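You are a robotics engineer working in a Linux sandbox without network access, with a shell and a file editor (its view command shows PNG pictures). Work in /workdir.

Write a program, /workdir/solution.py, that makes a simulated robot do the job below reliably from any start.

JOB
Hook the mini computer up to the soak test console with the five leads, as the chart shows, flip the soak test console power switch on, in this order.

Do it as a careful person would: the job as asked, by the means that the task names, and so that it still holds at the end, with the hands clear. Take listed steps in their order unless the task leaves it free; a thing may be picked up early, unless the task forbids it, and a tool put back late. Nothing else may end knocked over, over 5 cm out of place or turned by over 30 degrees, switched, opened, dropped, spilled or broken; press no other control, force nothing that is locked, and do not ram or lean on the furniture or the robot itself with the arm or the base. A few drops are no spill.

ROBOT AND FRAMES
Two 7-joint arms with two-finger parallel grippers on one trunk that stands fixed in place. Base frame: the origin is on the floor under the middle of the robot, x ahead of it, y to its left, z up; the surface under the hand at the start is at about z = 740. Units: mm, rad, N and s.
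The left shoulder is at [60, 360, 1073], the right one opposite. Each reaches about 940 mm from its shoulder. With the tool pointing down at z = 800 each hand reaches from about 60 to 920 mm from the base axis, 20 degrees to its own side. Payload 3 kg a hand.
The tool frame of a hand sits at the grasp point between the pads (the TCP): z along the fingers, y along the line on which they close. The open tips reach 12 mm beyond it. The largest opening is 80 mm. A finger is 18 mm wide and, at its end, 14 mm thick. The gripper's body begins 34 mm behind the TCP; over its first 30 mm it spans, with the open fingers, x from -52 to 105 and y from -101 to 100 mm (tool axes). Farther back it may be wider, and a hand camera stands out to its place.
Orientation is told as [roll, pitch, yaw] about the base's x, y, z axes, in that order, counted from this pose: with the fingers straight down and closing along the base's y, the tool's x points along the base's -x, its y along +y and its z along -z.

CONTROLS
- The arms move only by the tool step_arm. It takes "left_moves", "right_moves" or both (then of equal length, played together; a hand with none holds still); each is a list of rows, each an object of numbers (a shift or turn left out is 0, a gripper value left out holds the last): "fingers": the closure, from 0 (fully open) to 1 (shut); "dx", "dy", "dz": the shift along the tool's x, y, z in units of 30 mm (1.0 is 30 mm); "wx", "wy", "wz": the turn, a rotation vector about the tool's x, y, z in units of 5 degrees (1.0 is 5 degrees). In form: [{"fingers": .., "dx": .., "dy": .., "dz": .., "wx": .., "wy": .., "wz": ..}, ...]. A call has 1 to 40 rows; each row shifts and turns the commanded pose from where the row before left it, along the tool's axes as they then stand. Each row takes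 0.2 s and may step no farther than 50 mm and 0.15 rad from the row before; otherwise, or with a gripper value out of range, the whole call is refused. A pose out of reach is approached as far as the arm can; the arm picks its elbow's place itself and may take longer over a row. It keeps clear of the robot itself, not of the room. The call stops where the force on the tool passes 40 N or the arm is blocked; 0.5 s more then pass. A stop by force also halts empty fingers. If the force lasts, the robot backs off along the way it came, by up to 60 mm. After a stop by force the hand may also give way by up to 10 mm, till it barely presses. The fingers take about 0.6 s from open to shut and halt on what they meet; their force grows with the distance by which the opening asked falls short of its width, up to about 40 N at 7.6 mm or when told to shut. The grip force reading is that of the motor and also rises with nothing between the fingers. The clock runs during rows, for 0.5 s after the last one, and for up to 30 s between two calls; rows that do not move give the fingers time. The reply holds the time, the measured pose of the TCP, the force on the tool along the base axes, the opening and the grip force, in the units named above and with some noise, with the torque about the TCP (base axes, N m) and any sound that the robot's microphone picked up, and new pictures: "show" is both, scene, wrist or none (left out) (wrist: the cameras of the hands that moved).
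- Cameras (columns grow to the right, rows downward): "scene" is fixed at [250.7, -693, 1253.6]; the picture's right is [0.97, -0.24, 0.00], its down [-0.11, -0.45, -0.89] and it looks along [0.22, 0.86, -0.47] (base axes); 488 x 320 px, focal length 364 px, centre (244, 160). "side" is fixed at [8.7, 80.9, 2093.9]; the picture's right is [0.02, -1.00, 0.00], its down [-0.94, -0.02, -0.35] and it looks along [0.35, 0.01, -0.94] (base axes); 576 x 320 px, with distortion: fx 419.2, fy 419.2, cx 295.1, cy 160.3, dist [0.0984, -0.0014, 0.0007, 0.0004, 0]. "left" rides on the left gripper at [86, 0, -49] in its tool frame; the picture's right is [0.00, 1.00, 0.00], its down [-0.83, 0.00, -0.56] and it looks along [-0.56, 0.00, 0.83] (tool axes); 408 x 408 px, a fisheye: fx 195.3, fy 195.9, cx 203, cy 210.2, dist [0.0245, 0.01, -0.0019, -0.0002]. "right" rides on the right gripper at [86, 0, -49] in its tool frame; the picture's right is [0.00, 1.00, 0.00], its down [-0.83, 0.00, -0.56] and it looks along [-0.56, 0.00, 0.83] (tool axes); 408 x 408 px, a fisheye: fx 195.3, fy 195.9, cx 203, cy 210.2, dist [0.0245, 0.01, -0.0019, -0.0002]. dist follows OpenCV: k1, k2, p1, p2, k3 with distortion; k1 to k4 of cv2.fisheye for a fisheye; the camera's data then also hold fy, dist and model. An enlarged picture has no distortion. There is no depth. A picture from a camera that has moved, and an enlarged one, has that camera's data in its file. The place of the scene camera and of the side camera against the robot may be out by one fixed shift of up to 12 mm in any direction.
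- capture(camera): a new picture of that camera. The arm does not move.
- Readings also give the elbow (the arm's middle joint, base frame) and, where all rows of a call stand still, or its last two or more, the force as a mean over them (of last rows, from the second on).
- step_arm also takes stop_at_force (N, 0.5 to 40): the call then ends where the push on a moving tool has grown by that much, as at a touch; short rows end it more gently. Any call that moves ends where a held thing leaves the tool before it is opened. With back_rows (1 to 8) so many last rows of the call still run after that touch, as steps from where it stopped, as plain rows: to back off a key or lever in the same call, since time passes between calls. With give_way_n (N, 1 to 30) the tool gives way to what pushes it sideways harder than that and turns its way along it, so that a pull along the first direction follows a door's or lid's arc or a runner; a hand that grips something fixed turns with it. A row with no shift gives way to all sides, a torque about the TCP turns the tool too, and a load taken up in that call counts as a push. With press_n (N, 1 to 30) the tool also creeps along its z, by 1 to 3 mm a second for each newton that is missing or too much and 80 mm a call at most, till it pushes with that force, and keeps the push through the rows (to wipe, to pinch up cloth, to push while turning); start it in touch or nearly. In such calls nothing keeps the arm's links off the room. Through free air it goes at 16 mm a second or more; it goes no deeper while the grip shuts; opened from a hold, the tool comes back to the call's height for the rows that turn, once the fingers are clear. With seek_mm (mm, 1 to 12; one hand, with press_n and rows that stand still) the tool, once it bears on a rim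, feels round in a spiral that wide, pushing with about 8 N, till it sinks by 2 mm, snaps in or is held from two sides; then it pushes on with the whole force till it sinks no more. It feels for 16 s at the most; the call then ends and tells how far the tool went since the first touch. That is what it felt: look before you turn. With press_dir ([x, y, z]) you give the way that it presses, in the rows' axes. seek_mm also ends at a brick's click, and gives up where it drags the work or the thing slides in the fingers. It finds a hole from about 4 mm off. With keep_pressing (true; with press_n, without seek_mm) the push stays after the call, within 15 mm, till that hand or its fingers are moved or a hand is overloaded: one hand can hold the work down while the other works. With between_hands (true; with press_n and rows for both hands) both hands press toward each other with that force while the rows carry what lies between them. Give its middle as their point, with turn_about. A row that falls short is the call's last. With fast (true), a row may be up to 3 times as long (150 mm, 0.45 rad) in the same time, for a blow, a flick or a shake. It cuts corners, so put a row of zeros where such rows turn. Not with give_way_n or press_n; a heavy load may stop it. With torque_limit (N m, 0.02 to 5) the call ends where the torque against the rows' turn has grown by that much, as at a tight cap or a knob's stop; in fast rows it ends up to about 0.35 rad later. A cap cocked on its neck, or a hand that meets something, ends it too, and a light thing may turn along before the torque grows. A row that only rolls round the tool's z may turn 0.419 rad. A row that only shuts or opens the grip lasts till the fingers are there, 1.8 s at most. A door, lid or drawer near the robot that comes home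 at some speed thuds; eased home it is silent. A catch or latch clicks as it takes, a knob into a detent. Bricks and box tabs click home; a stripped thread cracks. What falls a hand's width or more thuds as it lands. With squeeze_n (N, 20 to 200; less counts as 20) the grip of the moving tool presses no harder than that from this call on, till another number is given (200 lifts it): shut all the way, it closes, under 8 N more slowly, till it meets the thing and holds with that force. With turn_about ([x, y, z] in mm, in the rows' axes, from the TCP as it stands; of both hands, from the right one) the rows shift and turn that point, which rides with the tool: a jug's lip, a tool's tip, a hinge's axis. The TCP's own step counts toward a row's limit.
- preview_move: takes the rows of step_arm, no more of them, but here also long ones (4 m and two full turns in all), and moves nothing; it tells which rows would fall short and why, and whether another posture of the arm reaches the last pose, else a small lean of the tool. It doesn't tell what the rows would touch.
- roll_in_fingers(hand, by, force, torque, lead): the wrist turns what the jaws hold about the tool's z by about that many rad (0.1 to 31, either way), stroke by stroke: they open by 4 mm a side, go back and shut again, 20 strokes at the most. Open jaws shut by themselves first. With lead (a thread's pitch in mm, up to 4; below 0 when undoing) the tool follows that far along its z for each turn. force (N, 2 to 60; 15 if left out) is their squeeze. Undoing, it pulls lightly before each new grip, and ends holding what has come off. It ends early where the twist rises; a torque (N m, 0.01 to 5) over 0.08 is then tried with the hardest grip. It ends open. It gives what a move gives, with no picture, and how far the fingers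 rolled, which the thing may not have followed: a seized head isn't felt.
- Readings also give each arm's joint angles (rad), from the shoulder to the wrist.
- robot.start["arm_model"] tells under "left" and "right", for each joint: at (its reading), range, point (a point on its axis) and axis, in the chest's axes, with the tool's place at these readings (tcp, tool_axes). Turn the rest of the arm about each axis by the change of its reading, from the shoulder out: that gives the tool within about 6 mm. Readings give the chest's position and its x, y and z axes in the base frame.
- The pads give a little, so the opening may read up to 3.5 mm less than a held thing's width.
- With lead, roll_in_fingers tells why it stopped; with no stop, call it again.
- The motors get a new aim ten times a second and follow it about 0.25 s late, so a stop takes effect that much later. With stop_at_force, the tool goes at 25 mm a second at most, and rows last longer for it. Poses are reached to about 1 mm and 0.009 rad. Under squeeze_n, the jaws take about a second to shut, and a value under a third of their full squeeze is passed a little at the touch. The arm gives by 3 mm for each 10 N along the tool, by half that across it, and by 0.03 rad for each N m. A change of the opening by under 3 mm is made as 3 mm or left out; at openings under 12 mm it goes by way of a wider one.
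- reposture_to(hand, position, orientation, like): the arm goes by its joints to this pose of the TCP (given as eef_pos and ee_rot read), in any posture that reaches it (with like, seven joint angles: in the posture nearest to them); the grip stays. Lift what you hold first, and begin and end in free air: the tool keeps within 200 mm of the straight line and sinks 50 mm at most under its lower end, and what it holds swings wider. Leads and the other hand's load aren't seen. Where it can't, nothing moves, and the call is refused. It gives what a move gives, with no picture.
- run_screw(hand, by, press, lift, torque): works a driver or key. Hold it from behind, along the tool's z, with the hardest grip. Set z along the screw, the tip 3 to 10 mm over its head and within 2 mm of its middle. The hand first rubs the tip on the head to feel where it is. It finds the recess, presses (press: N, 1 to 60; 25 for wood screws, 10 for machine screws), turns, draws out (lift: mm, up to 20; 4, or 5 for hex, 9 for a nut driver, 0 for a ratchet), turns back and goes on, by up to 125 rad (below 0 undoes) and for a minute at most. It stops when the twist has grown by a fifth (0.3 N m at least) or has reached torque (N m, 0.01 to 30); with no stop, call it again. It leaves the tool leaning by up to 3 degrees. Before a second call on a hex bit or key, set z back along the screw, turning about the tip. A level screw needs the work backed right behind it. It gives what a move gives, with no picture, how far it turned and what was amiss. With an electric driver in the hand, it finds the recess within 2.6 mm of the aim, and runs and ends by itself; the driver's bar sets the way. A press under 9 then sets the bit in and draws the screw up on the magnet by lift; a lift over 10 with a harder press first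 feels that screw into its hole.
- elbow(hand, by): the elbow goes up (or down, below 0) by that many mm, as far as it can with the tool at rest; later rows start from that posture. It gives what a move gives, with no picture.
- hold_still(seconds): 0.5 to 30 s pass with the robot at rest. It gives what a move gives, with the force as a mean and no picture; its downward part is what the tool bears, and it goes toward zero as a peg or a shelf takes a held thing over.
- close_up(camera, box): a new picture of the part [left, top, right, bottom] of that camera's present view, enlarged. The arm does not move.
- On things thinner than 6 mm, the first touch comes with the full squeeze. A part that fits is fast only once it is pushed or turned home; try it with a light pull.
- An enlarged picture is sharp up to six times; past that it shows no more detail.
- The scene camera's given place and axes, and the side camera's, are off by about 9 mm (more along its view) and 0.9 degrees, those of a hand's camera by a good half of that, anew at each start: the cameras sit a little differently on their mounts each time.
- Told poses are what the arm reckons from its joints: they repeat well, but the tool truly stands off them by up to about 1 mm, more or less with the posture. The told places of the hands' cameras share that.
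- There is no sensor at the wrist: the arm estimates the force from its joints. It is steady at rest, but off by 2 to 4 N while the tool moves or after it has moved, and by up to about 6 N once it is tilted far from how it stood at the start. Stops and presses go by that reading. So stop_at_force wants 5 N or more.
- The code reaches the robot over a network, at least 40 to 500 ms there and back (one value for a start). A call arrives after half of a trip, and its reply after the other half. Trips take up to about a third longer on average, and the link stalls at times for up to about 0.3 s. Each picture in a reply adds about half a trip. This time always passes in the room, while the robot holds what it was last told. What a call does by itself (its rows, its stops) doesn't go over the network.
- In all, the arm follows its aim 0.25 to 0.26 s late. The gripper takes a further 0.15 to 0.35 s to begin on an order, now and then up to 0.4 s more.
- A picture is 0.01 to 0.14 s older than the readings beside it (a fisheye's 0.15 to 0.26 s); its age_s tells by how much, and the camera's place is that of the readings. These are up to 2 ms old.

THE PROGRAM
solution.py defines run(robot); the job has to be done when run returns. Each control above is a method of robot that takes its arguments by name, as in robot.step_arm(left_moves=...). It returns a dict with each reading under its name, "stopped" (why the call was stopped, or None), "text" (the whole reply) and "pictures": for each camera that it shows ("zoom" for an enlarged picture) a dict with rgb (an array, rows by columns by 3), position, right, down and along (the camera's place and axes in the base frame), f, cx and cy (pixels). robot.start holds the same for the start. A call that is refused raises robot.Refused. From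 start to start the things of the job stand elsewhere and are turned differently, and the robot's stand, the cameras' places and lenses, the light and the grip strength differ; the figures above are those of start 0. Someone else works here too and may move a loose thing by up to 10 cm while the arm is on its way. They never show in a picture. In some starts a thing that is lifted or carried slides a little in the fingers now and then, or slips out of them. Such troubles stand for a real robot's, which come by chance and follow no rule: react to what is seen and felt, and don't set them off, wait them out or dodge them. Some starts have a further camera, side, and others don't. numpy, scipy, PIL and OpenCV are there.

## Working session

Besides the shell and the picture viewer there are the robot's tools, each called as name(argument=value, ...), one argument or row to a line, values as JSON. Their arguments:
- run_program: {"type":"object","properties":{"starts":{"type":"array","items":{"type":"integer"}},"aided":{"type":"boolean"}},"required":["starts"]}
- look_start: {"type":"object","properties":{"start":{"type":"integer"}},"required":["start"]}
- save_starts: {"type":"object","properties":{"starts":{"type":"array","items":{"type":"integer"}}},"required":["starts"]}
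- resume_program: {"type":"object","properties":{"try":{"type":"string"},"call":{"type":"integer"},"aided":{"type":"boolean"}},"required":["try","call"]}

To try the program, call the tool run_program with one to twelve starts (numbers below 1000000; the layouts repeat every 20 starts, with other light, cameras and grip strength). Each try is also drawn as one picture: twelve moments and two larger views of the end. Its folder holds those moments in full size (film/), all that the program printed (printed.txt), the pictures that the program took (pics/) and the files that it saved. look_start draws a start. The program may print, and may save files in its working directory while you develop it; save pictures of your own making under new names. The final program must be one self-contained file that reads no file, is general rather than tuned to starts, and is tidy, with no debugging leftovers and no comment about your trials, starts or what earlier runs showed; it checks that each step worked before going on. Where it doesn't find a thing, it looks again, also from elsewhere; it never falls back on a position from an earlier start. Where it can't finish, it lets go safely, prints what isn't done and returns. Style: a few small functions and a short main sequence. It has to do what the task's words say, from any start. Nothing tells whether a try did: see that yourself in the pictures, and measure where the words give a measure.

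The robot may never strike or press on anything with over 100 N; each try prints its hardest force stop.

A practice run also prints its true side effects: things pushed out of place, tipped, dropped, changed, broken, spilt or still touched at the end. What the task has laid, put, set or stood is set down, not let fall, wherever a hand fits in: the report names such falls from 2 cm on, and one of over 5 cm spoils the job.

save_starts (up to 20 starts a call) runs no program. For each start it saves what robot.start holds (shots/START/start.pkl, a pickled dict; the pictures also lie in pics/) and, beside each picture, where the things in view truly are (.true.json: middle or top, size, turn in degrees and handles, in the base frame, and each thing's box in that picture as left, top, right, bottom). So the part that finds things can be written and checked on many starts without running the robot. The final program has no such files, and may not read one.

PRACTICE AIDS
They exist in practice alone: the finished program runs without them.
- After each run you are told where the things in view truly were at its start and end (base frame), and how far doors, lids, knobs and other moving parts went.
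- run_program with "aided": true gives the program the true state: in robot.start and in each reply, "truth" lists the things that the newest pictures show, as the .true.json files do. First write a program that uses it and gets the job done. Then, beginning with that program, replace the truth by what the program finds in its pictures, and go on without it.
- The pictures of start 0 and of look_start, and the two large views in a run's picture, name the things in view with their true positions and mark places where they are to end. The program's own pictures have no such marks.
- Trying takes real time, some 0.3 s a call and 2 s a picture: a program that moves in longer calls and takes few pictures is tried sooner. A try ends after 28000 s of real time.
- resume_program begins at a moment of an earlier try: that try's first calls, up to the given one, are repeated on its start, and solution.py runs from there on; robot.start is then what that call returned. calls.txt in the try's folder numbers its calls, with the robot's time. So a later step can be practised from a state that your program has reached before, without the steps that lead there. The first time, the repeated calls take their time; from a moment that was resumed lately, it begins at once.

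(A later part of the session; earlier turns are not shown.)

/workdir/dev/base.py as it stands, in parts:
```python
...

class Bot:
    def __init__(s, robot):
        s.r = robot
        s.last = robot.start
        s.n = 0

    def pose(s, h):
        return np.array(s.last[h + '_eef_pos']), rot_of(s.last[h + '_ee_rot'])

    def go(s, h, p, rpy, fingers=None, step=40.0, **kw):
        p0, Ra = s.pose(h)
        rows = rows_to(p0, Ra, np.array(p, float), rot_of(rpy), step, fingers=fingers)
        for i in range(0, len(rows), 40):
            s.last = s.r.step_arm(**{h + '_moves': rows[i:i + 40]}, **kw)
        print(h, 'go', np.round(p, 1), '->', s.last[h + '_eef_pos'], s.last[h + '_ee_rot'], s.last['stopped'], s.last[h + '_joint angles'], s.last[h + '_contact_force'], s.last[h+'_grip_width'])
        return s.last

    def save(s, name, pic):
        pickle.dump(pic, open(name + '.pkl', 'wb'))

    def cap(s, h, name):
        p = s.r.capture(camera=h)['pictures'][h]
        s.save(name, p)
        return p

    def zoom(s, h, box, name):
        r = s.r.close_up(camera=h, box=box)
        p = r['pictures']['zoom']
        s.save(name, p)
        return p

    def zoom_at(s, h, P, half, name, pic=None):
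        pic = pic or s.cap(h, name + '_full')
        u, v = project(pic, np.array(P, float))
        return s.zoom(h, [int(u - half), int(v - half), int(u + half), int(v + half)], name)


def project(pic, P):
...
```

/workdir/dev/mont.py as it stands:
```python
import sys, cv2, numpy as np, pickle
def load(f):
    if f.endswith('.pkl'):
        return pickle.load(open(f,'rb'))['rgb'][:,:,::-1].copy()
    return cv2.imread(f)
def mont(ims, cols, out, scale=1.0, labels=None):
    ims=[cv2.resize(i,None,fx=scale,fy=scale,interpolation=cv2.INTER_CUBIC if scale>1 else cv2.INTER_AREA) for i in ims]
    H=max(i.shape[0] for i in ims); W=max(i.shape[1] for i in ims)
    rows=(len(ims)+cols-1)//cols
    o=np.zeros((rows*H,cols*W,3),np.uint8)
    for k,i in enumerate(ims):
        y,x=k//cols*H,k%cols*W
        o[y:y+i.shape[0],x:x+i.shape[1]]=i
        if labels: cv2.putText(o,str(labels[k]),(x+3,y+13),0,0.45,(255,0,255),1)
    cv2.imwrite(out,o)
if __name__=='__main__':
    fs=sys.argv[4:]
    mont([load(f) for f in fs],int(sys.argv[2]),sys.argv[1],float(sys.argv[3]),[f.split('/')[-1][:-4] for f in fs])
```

View /workdir/v/a.png

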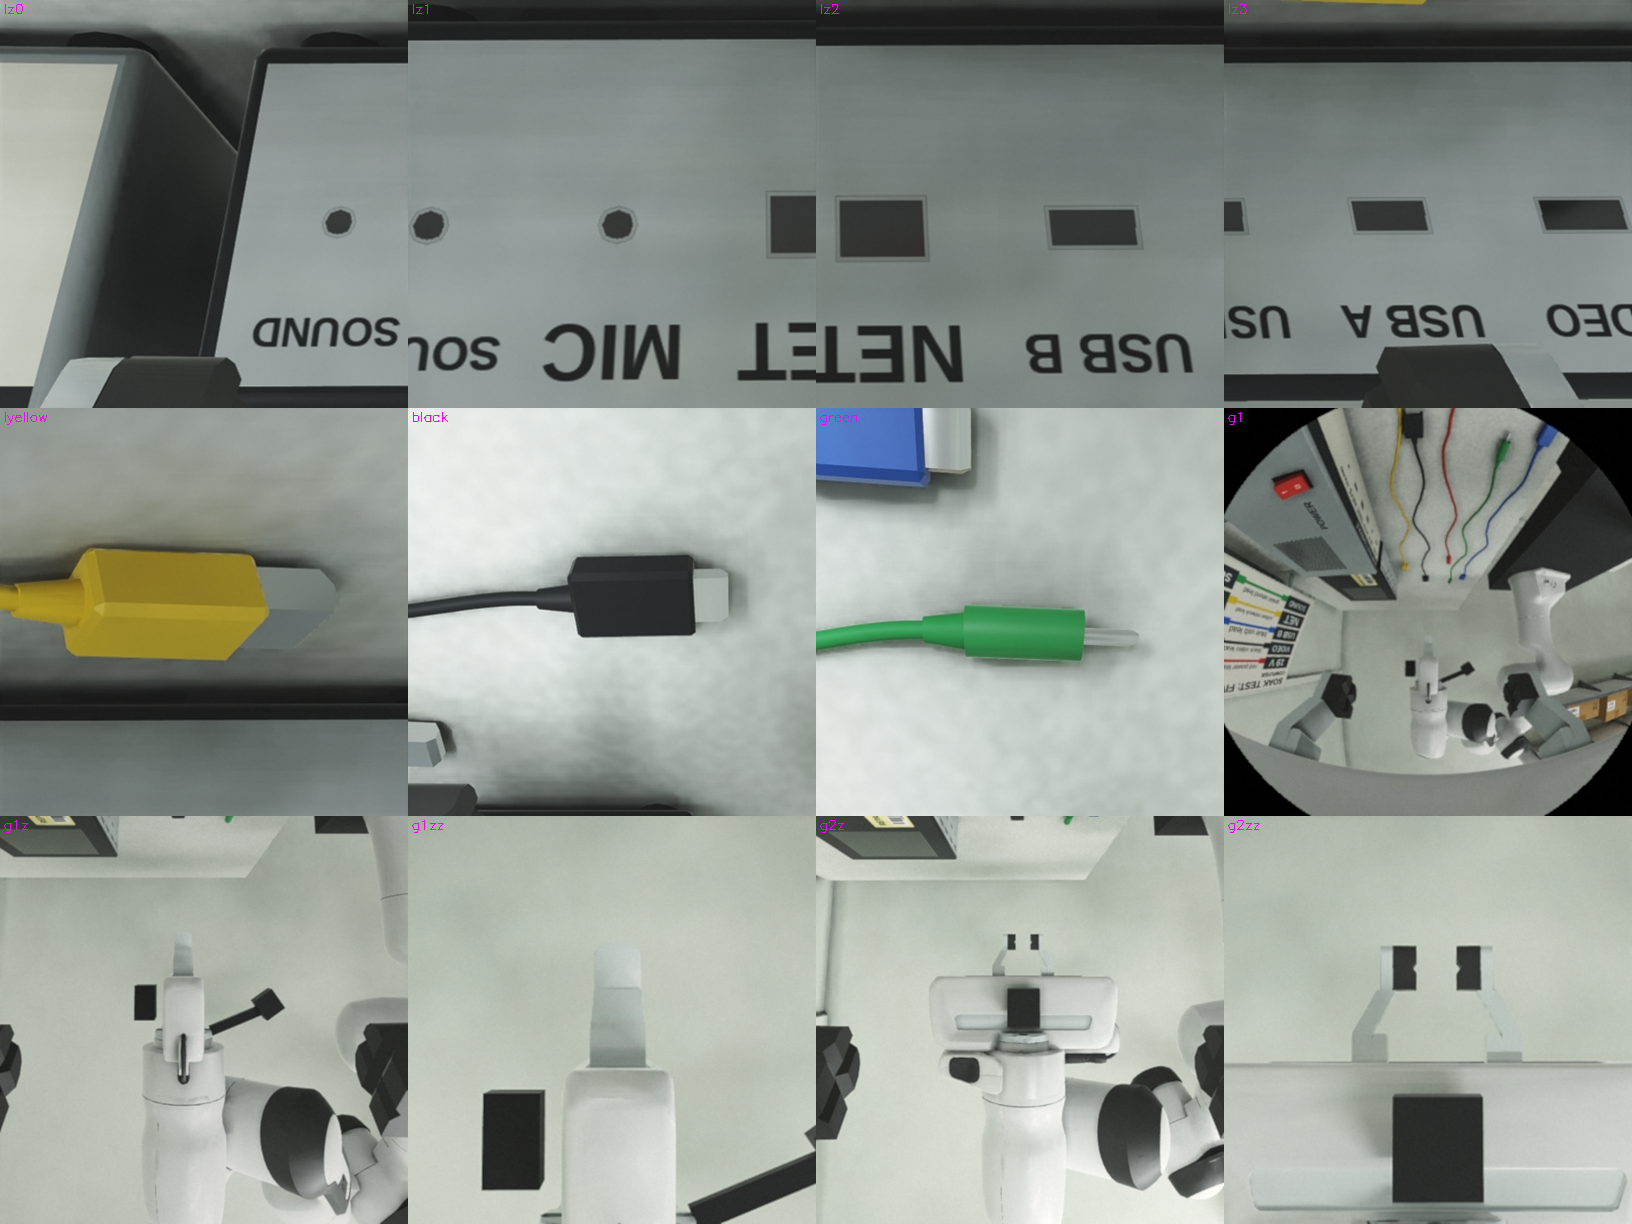

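```bash
cd /workdir; cat > dev/util.py <<'EOF'
import sys; sys.path.insert(0,'/workdir/dev')
from base import *
from mont import mont
import glob
def L(f): return pickle.load(open(f,'rb'))
def rect(pic, o, eu, ev, ur, vr, s):
    u=np.arange(ur[0],ur[1],1/s); v=np.arange(vr[0],vr[1],1/s)
    P=np.array(o,float)+u[None,:,None]*np.array(eu,float)+v[:,None,None]*np.array(ev,float)
    m=project(pic,P).astype(np.float32)
    return cv2.remap(np.ascontiguousarray(pic['rgb'][:,:,::-1]),m[...,0],m[...,1],cv2.INTER_CUBIC)
def grid(im, ur, vr, s, step=10, col=(255,0,255)):
    o=im.copy()
    for u in np.arange(np.ceil(ur[0]/step)*step,ur[1],step):
        x=int(round((u-ur[0])*s)); cv2.line(o,(x,0),(x,o.shape[0]),col,1)
    for v in np.arange(np.ceil(vr[0]/step)*step,vr[1],step):
        y=int(round((v-vr[0])*s)); cv2.line(o,(0,y),(o.shape[1],y),col,1)
    o=cv2.addWeighted(o,0.3,im,0.7,0)
    for u in np.arange(np.ceil(ur[0]/step/2)*step*2,ur[1],step*2):
        cv2.putText(o,f'{u:g}',(int((u-ur[0])*s)+1,10),0,0.35,(0,0,255),1)
    for v in np.arange(np.ceil(vr[0]/step)*step,vr[1],step):
        cv2.putText(o,f'{v:g}',(1,int((v-vr[0])*s)-1),0,0.35,(0,0,255),1)
    return o
EOF
python3 - <<'EOF'
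import sys; sys.path.insert(0,'/workdir/dev')
from util import *
R='runs/003_start0/'
a=[]
for f,ur,vr,s in [('g1z',(-120,70),(-25,130),4),('g2z',(-110,110),(-25,130),4),('g1zz',(-60,60),(-25,70),6.5),('g2zz',(-60,60),(-25,70),6.5)]:
    a.append(grid(rect(L(R+f+'.pkl'),[400,250,950],[1,0,0],[0,0,1],ur,vr,s),ur,vr,s))
mont(a,2,'v/a.png')
EOF
cat dev/base.py > solution.py; cat >> solution.py <<'EOF'


def run(robot):
    b = Bot(robot)
    T = robot.start['truth']
    sw = np.array([t for t in T if 'switch' in t['name']][0]['centre'])
    for h, dy in (('right', 60), ('left', 360)):
        b.go(h, [sw[0] - 20, sw[1] + dy - 60, 1050], [0, 0, 0])
        b.cap(h, h + '_over')
        b.go(h, [sw[0] - 100, sw[1] + dy + 30 * (h == 'right'), 880], [0, -0.45, 0])
        p = b.cap(h, h + '_panel')
        b.zoom_at(h, [sw[0] - 30, sw[1] + dy + 30 * (h == 'right'), 785], 115, h + '_panelz', p)
        b.go(h, [sw[0] - 80, sw[1] + dy + (-200 if h == 'right' else 200), 1050], [0, 0, 0])
EOF
```

```text
(no output)
```

View /workdir/v/a.png

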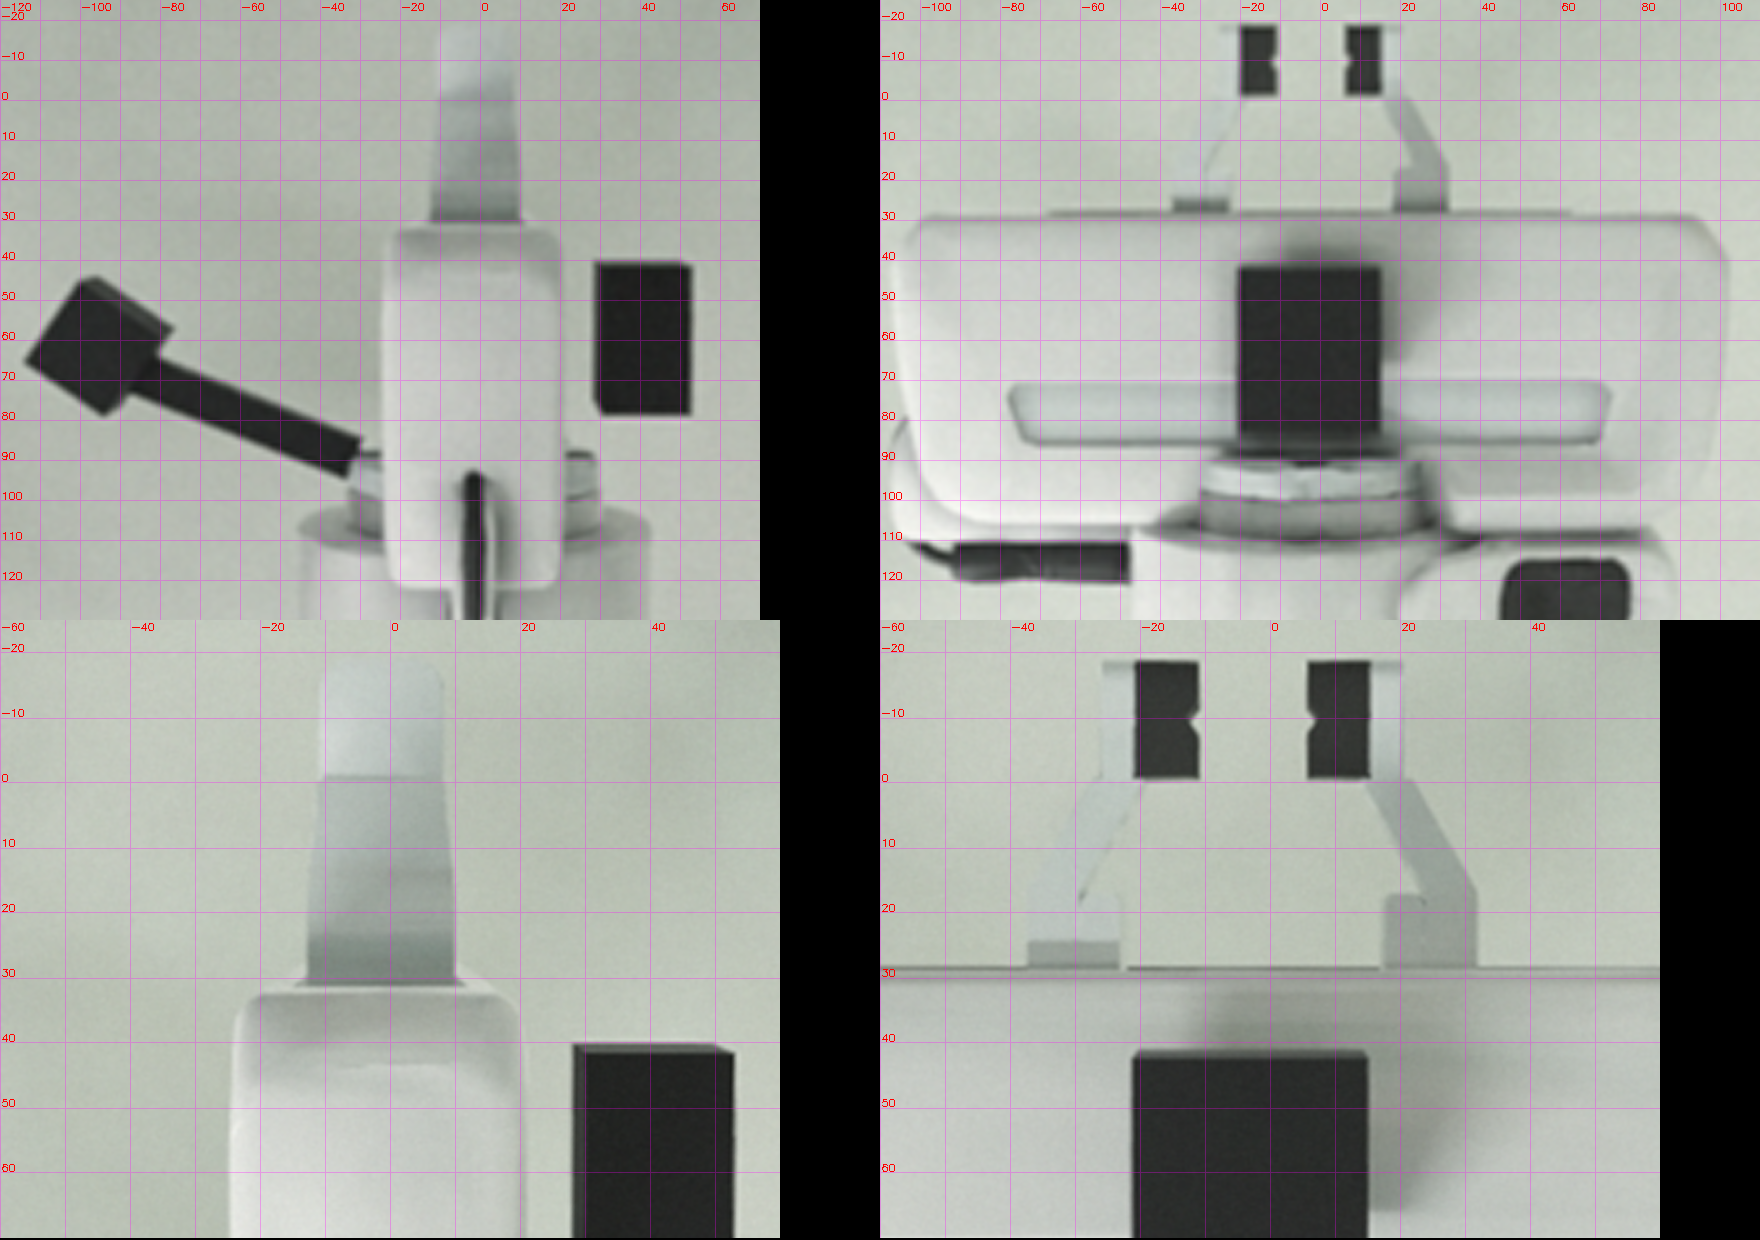

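run_program(
  starts=[1,2,3,4,5,6],
  aided=true,
)

```text
start 1: the program ran to its end; ended at 13 s after 12 calls; force stops 0; side effects: none; picture: runs/004_start1/film.png
truly, at the start (base frame, mm): red power lead middle [384.0, 24.0, 742.0]; red power plug middle [430.0, 257.0, 746.0], turned -11.0 degrees; red power plug middle [338.0, -210.0, 746.0], turned 169.0 degrees; black video lead middle [477.0, 165.0, 742.0]; black video plug middle [488.0, 403.0, 745.0], turned -2.0 degrees; black video plug middle [467.0, -74.0, 745.0], turned 178.0 degrees; blue usb lead middle [329.0, 202.0, 742.0]; blue usb plug middle [345.0, 439.0, 745.0], turned -4.0 degrees; blue usb plug middle [314.0, -35.0, 745.0], turned 176.0 degrees; yellow network lead middle [442.0, 87.0, 742.0]; yellow network plug middle [438.0, 325.0, 746.0], turned 1.0 degrees; yellow network plug middle [447.0, -152.0, 746.0], turned -179.0 degrees; green sound lead middle [373.0, 170.0, 742.0]; green sound plug middle [386.0, 409.0, 745.0], turned -3.0 degrees; green sound plug middle [354.0, -68.0, 745.0], turned 173.0 degrees; soak test console power switch middle [566.0, -127.0, 839.0], turned to -0.0 degrees (shut 0.0, open 26.0)
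truly, at the end (base frame, mm): red power lead middle [384.0, 24.0, 742.0]; red power plug middle [430.0, 257.0, 746.0], turned -11.0 degrees; red power plug middle [338.0, -210.0, 746.0], turned 169.0 degrees; black video lead middle [477.0, 165.0, 742.0]; black video plug middle [488.0, 403.0, 745.0], turned -2.0 degrees; black video plug middle [467.0, -74.0, 745.0], turned 178.0 degrees; blue usb lead middle [329.0, 202.0, 742.0]; blue usb plug middle [345.0, 439.0, 745.0], turned -4.0 degrees; blue usb plug middle [314.0, -35.0, 745.0], turned 176.0 degrees; yellow network lead middle [442.0, 87.0, 742.0]; yellow network plug middle [438.0, 325.0, 746.0], turned 1.0 degrees; yellow network plug middle [447.0, -152.0, 746.0], turned -179.0 degrees; green sound lead middle [373.0, 170.0, 742.0]; green sound plug middle [386.0, 409.0, 745.0], turned -3.0 degrees; green sound plug middle [354.0, -68.0, 745.0], turned 173.0 degrees; soak test console power switch middle [566.0, -127.0, 839.0], turned to -0.0 degrees (shut 0.0, open 26.0)
truly, parts that move: soak test console power switch turns from 0 (shut) to 26 (open) degrees: -0 at the start, -0 to -0 on the way, -0 at the end
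right go [ 546. -127. 1050.] -> [545.5, -127.3, 1049.6] [0.0, -0.002, 0.0] None [0.29, -0.007, 0.157, 2.135, 0.0, 1.011, 0.447] [1.4, 0.3, 0.6] 79.9
right go [466. -37. 880.] -> [465.3, -37.0, 880.3] [-0.002, -0.45, -0.002] None [0.51, 0.197, 0.122, 2.436, -1.138, 0.312, 1.693] [1.8, -1.1, -0.2] 79.9
right go [ 486. -267. 1050.] -> [487.0, -267.8, 1049.9] [0.009, -0.004, 0.005] None [0.302, -0.312, -0.087, 2.466, -0.024, 0.983, 0.225] [0.6, 0.2, -0.7] 79.9
left go [ 546.  173. 1050.] -> [545.4, 173.2, 1050.2] [0.002, 0.0, 0.002] None [0.148, -0.059, 0.216, 2.194, 0.014, 1.005, 0.36] [1.1, -0.1, 0.4] 79.9
left go [466. 233. 880.] -> [465.9, 232.7, 879.6] [-0.004, -0.447, 0.002] None [-0.23, 0.042, 0.351, 2.662, -1.648, 0.063, 1.752] [1.2, -0.5, 0.5] 79.9
left go [ 486.  433. 1050.] -> [485.7, 433.0, 1050.9] [-0.009, -0.004, -0.007] None [0.14, -0.34, -0.298, 2.475, -0.108, 0.995, -0.093] [0.8, -0.6, 0.6] 79.9

start 2: the program ran to its end; ended at 17 s after 12 calls; force stops 0; side effects: none; picture: runs/004_start2/film.png
truly, at the start (base frame, mm): red power lead middle [371.0, 54.0, 742.0]; red power plug middle [368.0, 291.0, 746.0], turned 1.0 degrees; red power plug middle [374.0, -184.0, 746.0], turned -179.0 degrees; black video lead middle [434.0, 51.0, 743.0]; black video plug middle [431.0, 288.0, 745.0], turned 0.0 degrees; black video plug middle [461.0, -184.0, 746.0], turned -167.0 degrees; blue usb lead middle [282.0, 12.0, 743.0]; blue usb plug middle [296.0, 248.0, 749.0], turned -5.0 degrees; blue usb plug middle [280.0, -226.0, 745.0], turned 180.0 degrees; yellow network lead middle [424.0, -37.0, 744.0]; yellow network plug middle [404.0, 198.0, 747.0], turned 4.0 degrees; yellow network plug middle [442.0, -272.0, 746.0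], turned -175.0 degrees; green sound lead middle [301.0, 146.0, 742.0]; green sound plug middle [297.0, 384.0, 745.0], turned 0.0 degrees; green sound plug middle [302.0, -91.0, 745.0], turned -180.0 degrees; soak test console power switch middle [520.0, -177.0, 839.0], turned to -0.0 degrees (shut 0.0, open 26.0)
truly, at the end (base frame, mm): red power lead middle [371.0, 54.0, 742.0]; red power plug middle [368.0, 291.0, 746.0], turned 1.0 degrees; red power plug middle [374.0, -184.0, 746.0], turned -179.0 degrees; black video lead middle [434.0, 51.0, 743.0]; black video plug middle [431.0, 288.0, 745.0], turned 0.0 degrees; black video plug middle [461.0, -184.0, 746.0], turned -167.0 degrees; blue usb lead middle [282.0, 12.0, 743.0]; blue usb plug middle [296.0, 248.0, 749.0], turned -5.0 degrees; blue usb plug middle [280.0, -226.0, 745.0], turned 180.0 degrees; yellow network lead middle [424.0, -37.0, 744.0]; yellow network plug middle [404.0, 198.0, 747.0], turned 4.0 degrees; yellow network plug middle [442.0, -272.0, 746.0], turned -175.0 degrees; green sound lead middle [301.0, 146.0, 742.0]; green sound plug middle [297.0, 384.0, 745.0], turned 0.0 degrees; green sound plug middle [302.0, -91.0, 745.0], turned -180.0 degrees; soak test console power switch middle [520.0, -177.0, 839.0], turned to -0.0 degrees (shut 0.0, open 26.0)
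truly, parts that move: soak test console power switch turns from 0 (shut) to 26 (open) degrees: -0 at the start, -0 to -0 on the way, -0 at the end
right go [ 500. -177. 1050.] -> [498.8, -177.2, 1050.0] [-0.002, -0.002, 0.0] None [0.204, -0.194, 0.185, 2.342, 0.04, 0.99, 0.365] [0.9, -0.1, -0.5] 80.1
right go [420. -87. 880.] -> [420.1, -86.5, 880.8] [0.002, -0.448, -0.005] None [0.059, 0.066, 0.518, 2.621, -1.307, 0.281, 1.819] [-0.3, 0.0, -0.7] 80.1
right go [ 440. -317. 1050.] -> [441.9, -316.6, 1050.3] [0.007, -0.009, 0.01] None [0.283, -0.492, -0.166, 2.618, -0.086, 1.004, 0.173] [0.6, 0.6, -2.2] 80.1
left go [ 500.  123. 1050.] -> [499.5, 123.0, 1050.1] [0.002, 0.0, 0.0] None [0.225, -0.122, 0.264, 2.264, 0.037, 0.998, 0.468] [1.4, 1.1, -1.2] 80.1
left go [420. 183. 880.] -> [420.1, 182.3, 880.7] [-0.004, -0.454, 0.0] None [-0.609, -0.058, 0.915, 2.742, -1.581, 0.087, 1.878] [-0.1, 0.5, 0.1] 80.1
left go [ 440.  383. 1050.] -> [439.3, 382.3, 1048.7] [-0.003, 0.004, -0.003] None [0.225, -0.51, -0.274, 2.62, -0.15, 1.023, 0.061] [0.7, 0.0, -1.9] 80.1

start 3: the program ran to its end; ended at 16 s after 12 calls; force stops 0; side effects: none; picture: runs/004_start3/film.png
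truly, at the start (base frame, mm): red power lead middle [509.0, 110.0, 742.0]; red power plug middle [460.0, 341.0, 746.0], turned 19.0 degrees; red power plug middle [527.0, -126.0, 746.0], turned -172.0 degrees; black video lead middle [539.0, 222.0, 742.0]; black video plug middle [534.0, 460.0, 745.0], turned 1.0 degrees; black video plug middle [543.0, -17.0, 745.0], turned 180.0 degrees; blue usb lead middle [376.0, 153.0, 742.0]; blue usb plug middle [380.0, 390.0, 745.0], turned -1.0 degrees; blue usb plug middle [371.0, -85.0, 745.0], turned 179.0 degrees; yellow network lead middle [475.0, 144.0, 744.0]; yellow network plug middle [521.0, 374.0, 747.0], turned 0.0 degrees; yellow network plug middle [431.0, -84.0, 746.0], turned -176.0 degrees; green sound lead middle [440.0, 178.0, 743.0]; green sound plug middle [424.0, 415.0, 745.0], turned 7.0 degrees; green sound plug middle [474.0, -57.0, 745.0], turned -164.0 degrees; soak test console power switch middle [606.0, -8.0, 839.0], turned to -0.0 degrees (shut 0.0, open 26.0)
truly, at the end (base frame, mm): red power lead middle [509.0, 110.0, 742.0]; red power plug middle [460.0, 341.0, 746.0], turned 19.0 degrees; red power plug middle [527.0, -126.0, 746.0], turned -172.0 degrees; black video lead middle [539.0, 222.0, 742.0]; black video plug middle [534.0, 460.0, 745.0], turned 1.0 degrees; black video plug middle [543.0, -17.0, 745.0], turned 180.0 degrees; blue usb lead middle [376.0, 153.0, 742.0]; blue usb plug middle [380.0, 390.0, 745.0], turned -1.0 degrees; blue usb plug middle [371.0, -85.0, 745.0], turned 179.0 degrees; yellow network lead middle [475.0, 144.0, 744.0]; yellow network plug middle [521.0, 374.0, 747.0], turned 0.0 degrees; yellow network plug middle [431.0, -84.0, 746.0],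 turned -176.0 degrees; green sound lead middle [440.0, 178.0, 743.0]; green sound plug middle [424.0, 415.0, 745.0], turned 7.0 degrees; green sound plug middle [474.0, -57.0, 745.0], turned -164.0 degrees; soak test console power switch middle [606.0, -8.0, 839.0], turned to -0.0 degrees (shut 0.0, open 26.0)
truly, parts that move: soak test console power switch turns from 0 (shut) to 26 (open) degrees: -0 at the start, -0 to -0 on the way, -0 at the end
right go [ 586.   -8. 1050.] -> [586.0, -7.8, 1049.7] [-0.002, 0.002, 0.002] None [0.466, 0.278, 0.138, 1.759, -0.042, 1.11, 0.616] [-0.8, -0.5, 0.7] 80.0
right go [506.  82. 880.] -> [506.6, 82.2, 879.9] [0.0, -0.452, -0.005] None [0.862, 0.429, -0.075, 2.087, -0.784, 0.415, 1.496] [0.1, -2.0, -0.9] 80.0
right go [ 526. -148. 1050.] -> [526.7, -148.8, 1049.4] [0.009, -0.002, 0.009] None [0.428, -0.084, -0.003, 2.227, 0.009, 0.993, 0.408] [1.2, 0.0, -1.2] 80.0
left go [ 586.  292. 1050.] -> [585.1, 292.7, 1051.2] [-0.002, 0.0, 0.004] None [0.058, -0.033, 0.07, 2.162, 0.005, 1.012, 0.127] [-0.1, -0.5, -1.1] 80.0
left go [506. 352. 880.] -> [506.3, 351.6, 880.0] [0.002, -0.45, -0.003] None [0.862, 0.223, -1.079, 2.665, -1.26, -0.281, 1.145] [-0.4, 1.4, 0.5] 80.0
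left go [ 526.  552. 1050.] -> [526.6, 552.5, 1050.0] [0.0, -0.002, -0.002] None [-0.668, -0.108, 0.271, 2.248, 0.035, 0.997, -0.419] [-0.8, -0.5, -1.2] 80.0

start 4: the program ran to its end; ended at 15 s after 12 calls; force stops 0; side effects: none; picture: runs/004_start4/film.png
truly, at the start (base frame, mm): red power lead middle [570.0, 122.0, 742.0]; red power plug middle [566.0, 357.0, 746.0], turned 2.0 degrees; red power plug middle [579.0, -114.0, 746.0], turned -173.0 degrees; black video lead middle [606.0, 219.0, 742.0]; black video plug middle [596.0, 453.0, 745.0], turned -1.0 degrees; black video plug middle [615.0, -16.0, 745.0], turned -179.0 degrees; blue usb lead middle [432.0, 105.0, 742.0]; blue usb plug middle [413.0, 342.0, 745.0], turned 4.0 degrees; blue usb plug middle [450.0, -131.0, 745.0], turned -176.0 degrees; yellow network lead middle [548.0, 184.0, 742.0]; yellow network plug middle [551.0, 423.0, 746.0], turned 0.0 degrees; yellow network plug middle [549.0, -55.0, 746.0], turned 180.0 degrees; green sound lead middle [462.0, 223.0, 742.0]; green sound plug middle [464.0, 462.0, 745.0], turned 0.0 degrees; green sound plug middle [461.0, -15.0, 745.0], turned 180.0 degrees; soak test console power switch middle [662.0, -68.0, 839.0], turned to -0.0 degrees (shut 0.0, open 26.0)
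truly, at the end (base frame, mm): red power lead middle [570.0, 122.0, 742.0]; red power plug middle [566.0, 357.0, 746.0], turned 2.0 degrees; red power plug middle [579.0, -114.0, 746.0], turned -173.0 degrees; black video lead middle [606.0, 219.0, 742.0]; black video plug middle [596.0, 453.0, 745.0], turned -1.0 degrees; black video plug middle [615.0, -16.0, 745.0], turned -179.0 degrees; blue usb lead middle [432.0, 105.0, 742.0]; blue usb plug middle [413.0, 342.0, 745.0], turned 4.0 degrees; blue usb plug middle [450.0, -131.0, 745.0], turned -176.0 degrees; yellow network lead middle [548.0, 184.0, 742.0]; yellow network plug middle [551.0, 423.0, 746.0], turned 0.0 degrees; yellow network plug middle [549.0, -55.0, 746.0], turned 180.0 degrees; green sound lead middle [462.0, 223.0, 742.0]; green sound plug middle [464.0, 462.0, 745.0], turned 0.0 degrees; green sound plug middle [461.0, -15.0, 745.0], turned 180.0 degrees; soak test console power switch middle [662.0, -68.0, 839.0], turned to -0.0 degrees (shut 0.0, open 26.0)
truly, parts that move: soak test console power switch turns from 0 (shut) to 26 (open) degrees: -0 at the start, -0 to -0 on the way, -0 at the end
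right go [ 642.  -68. 1050.] -> [642.7, -68.1, 1050.1] [0.0, 0.002, 0.0] None [0.424, 0.333, 0.045, 1.674, -0.016, 1.136, 0.475] [0.0, -0.4, 0.8] 79.9
right go [562.  22. 880.] -> [561.9, 22.0, 879.6] [0.0, -0.452, -0.003] None [0.836, 0.436, -0.199, 2.114, -0.688, 0.307, 1.304] [0.1, 1.8, 1.9] 79.9
right go [ 582. -208. 1050.] -> [582.1, -207.8, 1050.2] [0.002, 0.002, 0.002] None [0.347, 0.01, -0.065, 2.112, 0.003, 1.021, 0.279] [1.4, 1.4, -1.3] 79.9
left go [ 642.  232. 1050.] -> [642.2, 232.3, 1050.1] [0.0, 0.002, 0.0] None [0.106, 0.166, 0.115, 1.913, -0.021, 1.066, 0.23] [0.1, 1.2, -0.1] 79.9
left go [562. 292. 880.] -> [561.9, 291.1, 880.1] [0.001, -0.456, -0.005] None [0.49, 0.216, -0.483, 2.574, -0.789, -0.117, 0.841] [1.9, -0.9, 0.1] 79.9
left go [ 582.  492. 1050.] -> [582.4, 491.7, 1048.9] [-0.002, 0.003, 0.005] None [-0.387, -0.002, 0.14, 2.129, 0.002, 1.018, -0.243] [-0.8, -0.3, -0.3] 79.9

start 5: the program ran to its end; ended at 17 s after 12 calls; force stops 0; side effects: none; picture: runs/004_start5/film.png
truly, at the start (base frame, mm): red power lead middle [482.0, 64.0, 742.0]; red power plug middle [487.0, 301.0, 746.0], turned -1.0 degrees; red power plug middle [477.0, -174.0, 746.0], turned 179.0 degrees; black video lead middle [516.0, 127.0, 744.0]; black video plug middle [538.0, 363.0, 745.0], turned -1.0 degrees; black video plug middle [449.0, -100.0, 746.0], turned 150.0 degrees; blue usb lead middle [368.0, 88.0, 742.0]; blue usb plug middle [369.0, 325.0, 745.0], turned 0.0 degrees; blue usb plug middle [367.0, -150.0, 745.0], turned 180.0 degrees; yellow network lead middle [506.0, -7.0, 744.0]; yellow network plug middle [519.0, 220.0, 746.0], turned -22.0 degrees; yellow network plug middle [542.0, -238.0, 746.0], turned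 -178.0 degrees; green sound lead middle [411.0, 86.0, 742.0]; green sound plug middle [412.0, 325.0, 745.0], turned 0.0 degrees; green sound plug middle [409.0, -153.0, 745.0], turned 180.0 degrees; soak test console power switch middle [620.0, -162.0, 839.0], turned to -0.0 degrees (shut 0.0, open 26.0)
truly, at the end (base frame, mm): red power lead middle [482.0, 64.0, 742.0]; red power plug middle [487.0, 301.0, 746.0], turned -1.0 degrees; red power plug middle [477.0, -174.0, 746.0], turned 179.0 degrees; black video lead middle [516.0, 127.0, 744.0]; black video plug middle [538.0, 363.0, 745.0], turned -1.0 degrees; black video plug middle [449.0, -100.0, 746.0], turned 150.0 degrees; blue usb lead middle [368.0, 88.0, 742.0]; blue usb plug middle [369.0, 325.0, 745.0], turned 0.0 degrees; blue usb plug middle [367.0, -150.0, 745.0], turned 180.0 degrees; yellow network lead middle [506.0, -7.0, 744.0]; yellow network plug middle [519.0, 220.0, 746.0], turned -22.0 degrees; yellow network plug middle [542.0, -238.0, 746.0], turned -178.0 degrees; green sound lead middle [411.0, 86.0, 742.0]; green sound plug middle [412.0, 325.0, 745.0], turned 0.0 degrees; green sound plug middle [409.0, -153.0, 745.0], turned 180.0 degrees; soak test console power switch middle [620.0, -162.0, 839.0], turned to -0.0 degrees (shut 0.0, open 26.0)
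truly, parts that move: soak test console power switch turns from 0 (shut) to 26 (open) degrees: -0 at the start, -0 to -0 on the way, -0 at the end
right go [ 600. -162. 1050.] -> [600.0, -161.6, 1050.2] [-0.002, 0.002, 0.0] None [0.251, 0.103, 0.105, 1.993, -0.014, 1.047, 0.361] [-1.4, -0.3, -0.3] 79.9
right go [520. -72. 880.] -> [520.7, -72.3, 879.5] [-0.002, -0.454, -0.003] None [0.579, 0.251, -0.08, 2.381, -1.068, 0.225, 1.527] [-1.9, -0.9, -1.3] 79.9
right go [ 540. -302. 1050.] -> [541.2, -301.2, 1049.5] [0.005, 0.0, 0.005] None [0.213, -0.162, -0.091, 2.313, -0.01, 0.99, 0.124] [-2.2, 1.4, 1.0] 79.9
left go [ 600.  138. 1050.] -> [600.3, 137.8, 1049.5] [0.0, 0.0, -0.001] None [0.171, 0.129, 0.227, 1.967, -0.035, 1.049, 0.412] [-0.9, 0.4, -1.4] 79.9
left go [520. 198. 880.] -> [518.6, 197.5, 880.5] [-0.005, -0.449, 0.0] None [0.269, 0.152, -0.07, 2.532, -1.34, 0.073, 1.524] [0.3, -2.1, 0.7] 79.9
left go [ 540.  398. 1050.] -> [540.2, 397.7, 1050.8] [0.0, 0.0, 0.004] None [0.047, -0.175, -0.12, 2.321, -0.026, 0.993, -0.054] [0.0, -0.8, -0.7] 79.9

start 6: the program ran to its end; ended at 11 s after 12 calls; force stops 0; side effects: none; picture: runs/004_start6/film.png
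truly, at the start (base frame, mm): red power lead middle [464.0, -48.0, 742.0]; red power plug middle [443.0, 185.0, 746.0], turned -5.0 degrees; red power plug middle [508.0, -279.0, 746.0], turned -173.0 degrees; black video lead middle [544.0, 85.0, 742.0]; black video plug middle [553.0, 323.0, 745.0], turned -2.0 degrees; black video plug middle [534.0, -154.0, 745.0], turned 178.0 degrees; blue usb lead middle [358.0, -7.0, 742.0]; blue usb plug middle [353.0, 230.0, 745.0], turned 1.0 degrees; blue usb plug middle [363.0, -245.0, 745.0], turned -179.0 degrees; yellow network lead middle [443.0, -17.0, 743.0]; yellow network plug middle [497.0, 213.0, 746.0], turned -9.0 degrees; yellow network plug middle [428.0, -249.0, 746.0], turned -168.0 degrees; green sound lead middle [406.0, -15.0, 742.0]; green sound plug middle [416.0, 223.0, 745.0], turned -2.0 degrees; green sound plug middle [396.0, -254.0, 745.0], turned 178.0 degrees; soak test console power switch middle [600.0, -183.0, 839.0], turned to -0.0 degrees (shut 0.0, open 26.0)
truly, at the end (base frame, mm): red power lead middle [464.0, -48.0, 742.0]; red power plug middle [443.0, 185.0, 746.0], turned -5.0 degrees; red power plug middle [508.0, -279.0, 746.0], turned -173.0 degrees; black video lead middle [544.0, 85.0, 742.0]; black video plug middle [553.0, 323.0, 745.0], turned -2.0 degrees; black video plug middle [534.0, -154.0, 745.0], turned 178.0 degrees; blue usb lead middle [358.0, -7.0, 742.0]; blue usb plug middle [353.0, 230.0, 745.0], turned 1.0 degrees; blue usb plug middle [363.0, -245.0, 745.0], turned -179.0 degrees; yellow network lead middle [443.0, -17.0, 743.0]; yellow network plug middle [497.0, 213.0, 746.0], turned -9.0 degrees; yellow network plug middle [428.0, -249.0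, 746.0], turned -168.0 degrees; green sound lead middle [406.0, -15.0, 742.0]; green sound plug middle [416.0, 223.0, 745.0], turned -2.0 degrees; green sound plug middle [396.0, -254.0, 745.0], turned 178.0 degrees; soak test console power switch middle [600.0, -183.0, 839.0], turned to -0.0 degrees (shut 0.0, open 26.0)
truly, parts that move: soak test console power switch turns from 0 (shut) to 26 (open) degrees: -0 at the start, -0 to -0 on the way, -0 at the end
right go [ 580. -183. 1050.] -> [579.7, -182.2, 1050.4] [-0.002, 0.002, 0.001] None [0.154, 0.028, 0.176, 2.091, -0.007, 1.026, 0.333] [0.2, -2.3, -0.4] 80.1
right go [500. -93. 880.] -> [500.4, -92.8, 879.8] [0.002, -0.455, -0.005] None [0.517, 0.194, -0.047, 2.457, -1.182, 0.209, 1.613] [-0.9, -1.1, 0.6] 80.1
right go [ 520. -323. 1050.] -> [520.6, -324.0, 1049.3] [0.007, 0.0, 0.005] None [0.25, -0.234, -0.168, 2.386, -0.037, 0.986, 0.101] [-0.7, 0.5, -0.2] 80.1
left go [ 580.  117. 1050.] -> [579.3, 115.8, 1049.8] [0.002, 0.0, 0.0] None [0.262, 0.099, 0.185, 2.002, -0.023, 1.044, 0.457] [0.1, -0.1, 0.1] 80.1
left go [500. 177. 880.] -> [499.6, 177.3, 880.5] [-0.002, -0.451, 0.004] None [0.291, 0.126, -0.028, 2.557, -1.375, 0.112, 1.614] [0.5, -1.4, 1.0] 80.1
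left go [ 520.  377. 1050.] -> [521.3, 377.5, 1049.9] [-0.003, 0.005, -0.007] None [0.239, -0.237, -0.269, 2.382, -0.07, 0.995, 0.01] [0.0, -2.3, -0.1] 80.1
```

```bash
cd /workdir; python3 - <<'EOF'
import sys; sys.path.insert(0,'/workdir/dev')
from util import *
import json
a=[]
for s in range(1,7):
    sw=[t for t in json.load(open(f'shots/{s}/pics/000_right.true.json'))['things']+json.load(open(f'shots/{s}/pics/000_side.true.json'))['things'] if 'switch' in t['name']][0]
    ax=np.array(sw['axis']); n=np.array([ax[1],-ax[0],0]); c=np.array(sw['centre'])-32*n; c[2]=740
    ur,vr=(-290,50),(-105,10)
    a.append(grid(rect(L(f'runs/004_start{s}/left_panelz.pkl'),c,-ax,[0,0,-1],(-500,-180),vr,2.5),(-500,-180),vr,2.5,20))
    a.append(grid(rect(L(f'runs/004_start{s}/right_panelz.pkl'),c,-ax,[0,0,-1],(-260,60),vr,2.5),(-260,60),vr,2.5,20))
mont(a,2,'v/a.png')
EOF
```

```text
(no output)
```

View /workdir/v/a.png

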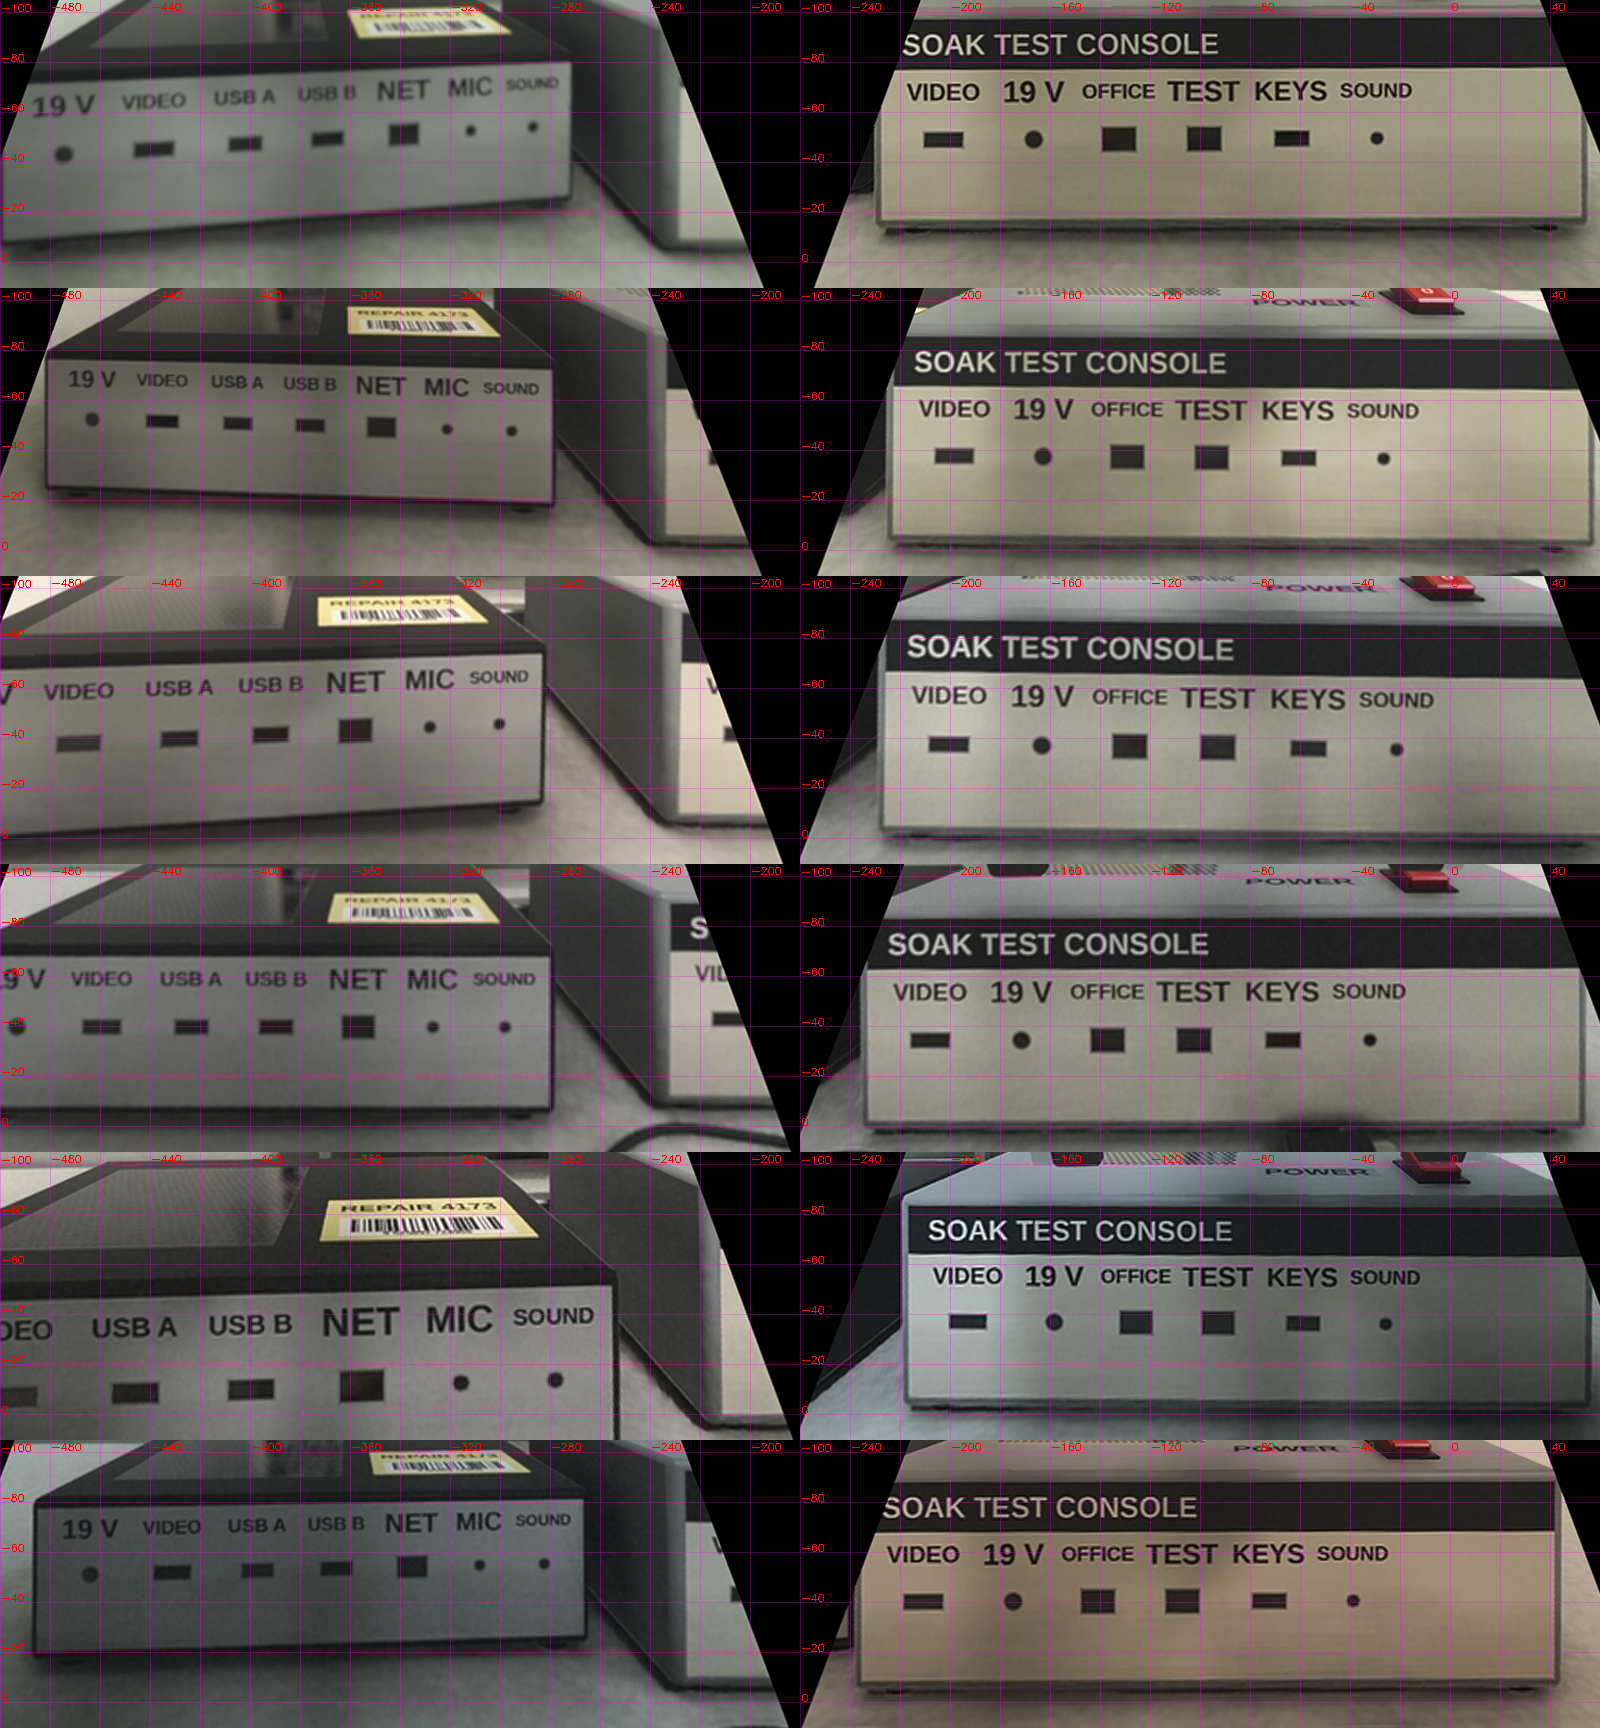

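```bash
cd /workdir; python3 - <<'EOF'
s=open('dev/base.py').read()
s=s.replace("        print(h, 'go', np.round(p, 1),","        log(h, 'go', np.round(p, 1),")
s=s.replace("class Bot:","def log(*a):\n    print(*a, file=open('log.txt', 'a'))\n\n\nclass Bot:")
s=s.replace("        pickle.dump(pic, open(name + '.pkl', 'wb'))","        pic['state'] = {k: v for k, v in s.last.items() if k not in ('pictures', 'text', 'arm_model')}\n        pickle.dump(pic, open(name + '.pkl', 'wb'))")
s=s.replace("        p = s.r.capture(camera=h)['pictures'][h]","        r = s.r.capture(camera=h)\n        if s.n == 0:\n            log(list(r))\n        s.n += 1\n        p = r['pictures'][h]")
open('dev/base.py','w').write(s)
EOF
cat dev/base.py > solution.py; cat >> solution.py <<'EOF'


def run(robot):
    b = Bot(robot)
    for h, c in (('right', np.array([494., 10, 778])), ('left', np.array([500., 275, 778]))):
        k = 0
        for (dx, dy, dz), rpy in [((-40, 0, 100), (0, -.35, 0)), ((-90, 0, 90), (0, -.35, 0)), ((-40, 0, 25), (0, -.35, 0)),
                                  ((-40, 50, 25), (0, -.35, 0)), ((-40, -50, 25), (0, -.35, 0)), ((-100, 0, 30), (0, -.35, 0)),
                                  ((-100, -40, 60), (0, -.35, .5)), ((-100, 40, 60), (0, -.35, -.5)), ((-90, 0, 80), (0, 0, 0)),
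                                  ((-90, 0, 80), (.4, -.3, 0)), ((-90, 0, 80), (-.4, -.3, 0)), ((-60, 0, 80), (0, -.6, 0))]:
            b.go(h, c + [dx, dy, dz], rpy)
            p = b.cap(h, f'{h}{k}')
            uv = project(p, c + np.array([[0, -115, 0], [0, 115, 0], [0, 0, 0]]))
            lo, hi = uv.min(0), uv.max(0)
            m, half = (lo + hi) / 2, (hi - lo).max() / 2
            half = min(half, 130)
            b.zoom(h, [max(0, int(m[0] - half)), max(0, int(m[1] - half)), min(408, int(m[0] + half)), min(408, int(m[1] + half))], f'{h}z{k}')
            k += 1
        b.go(h, [450, -300 if h == 'right' else 450, 1000], [0, 0, 0])
EOF
```

```text
(no output)
```

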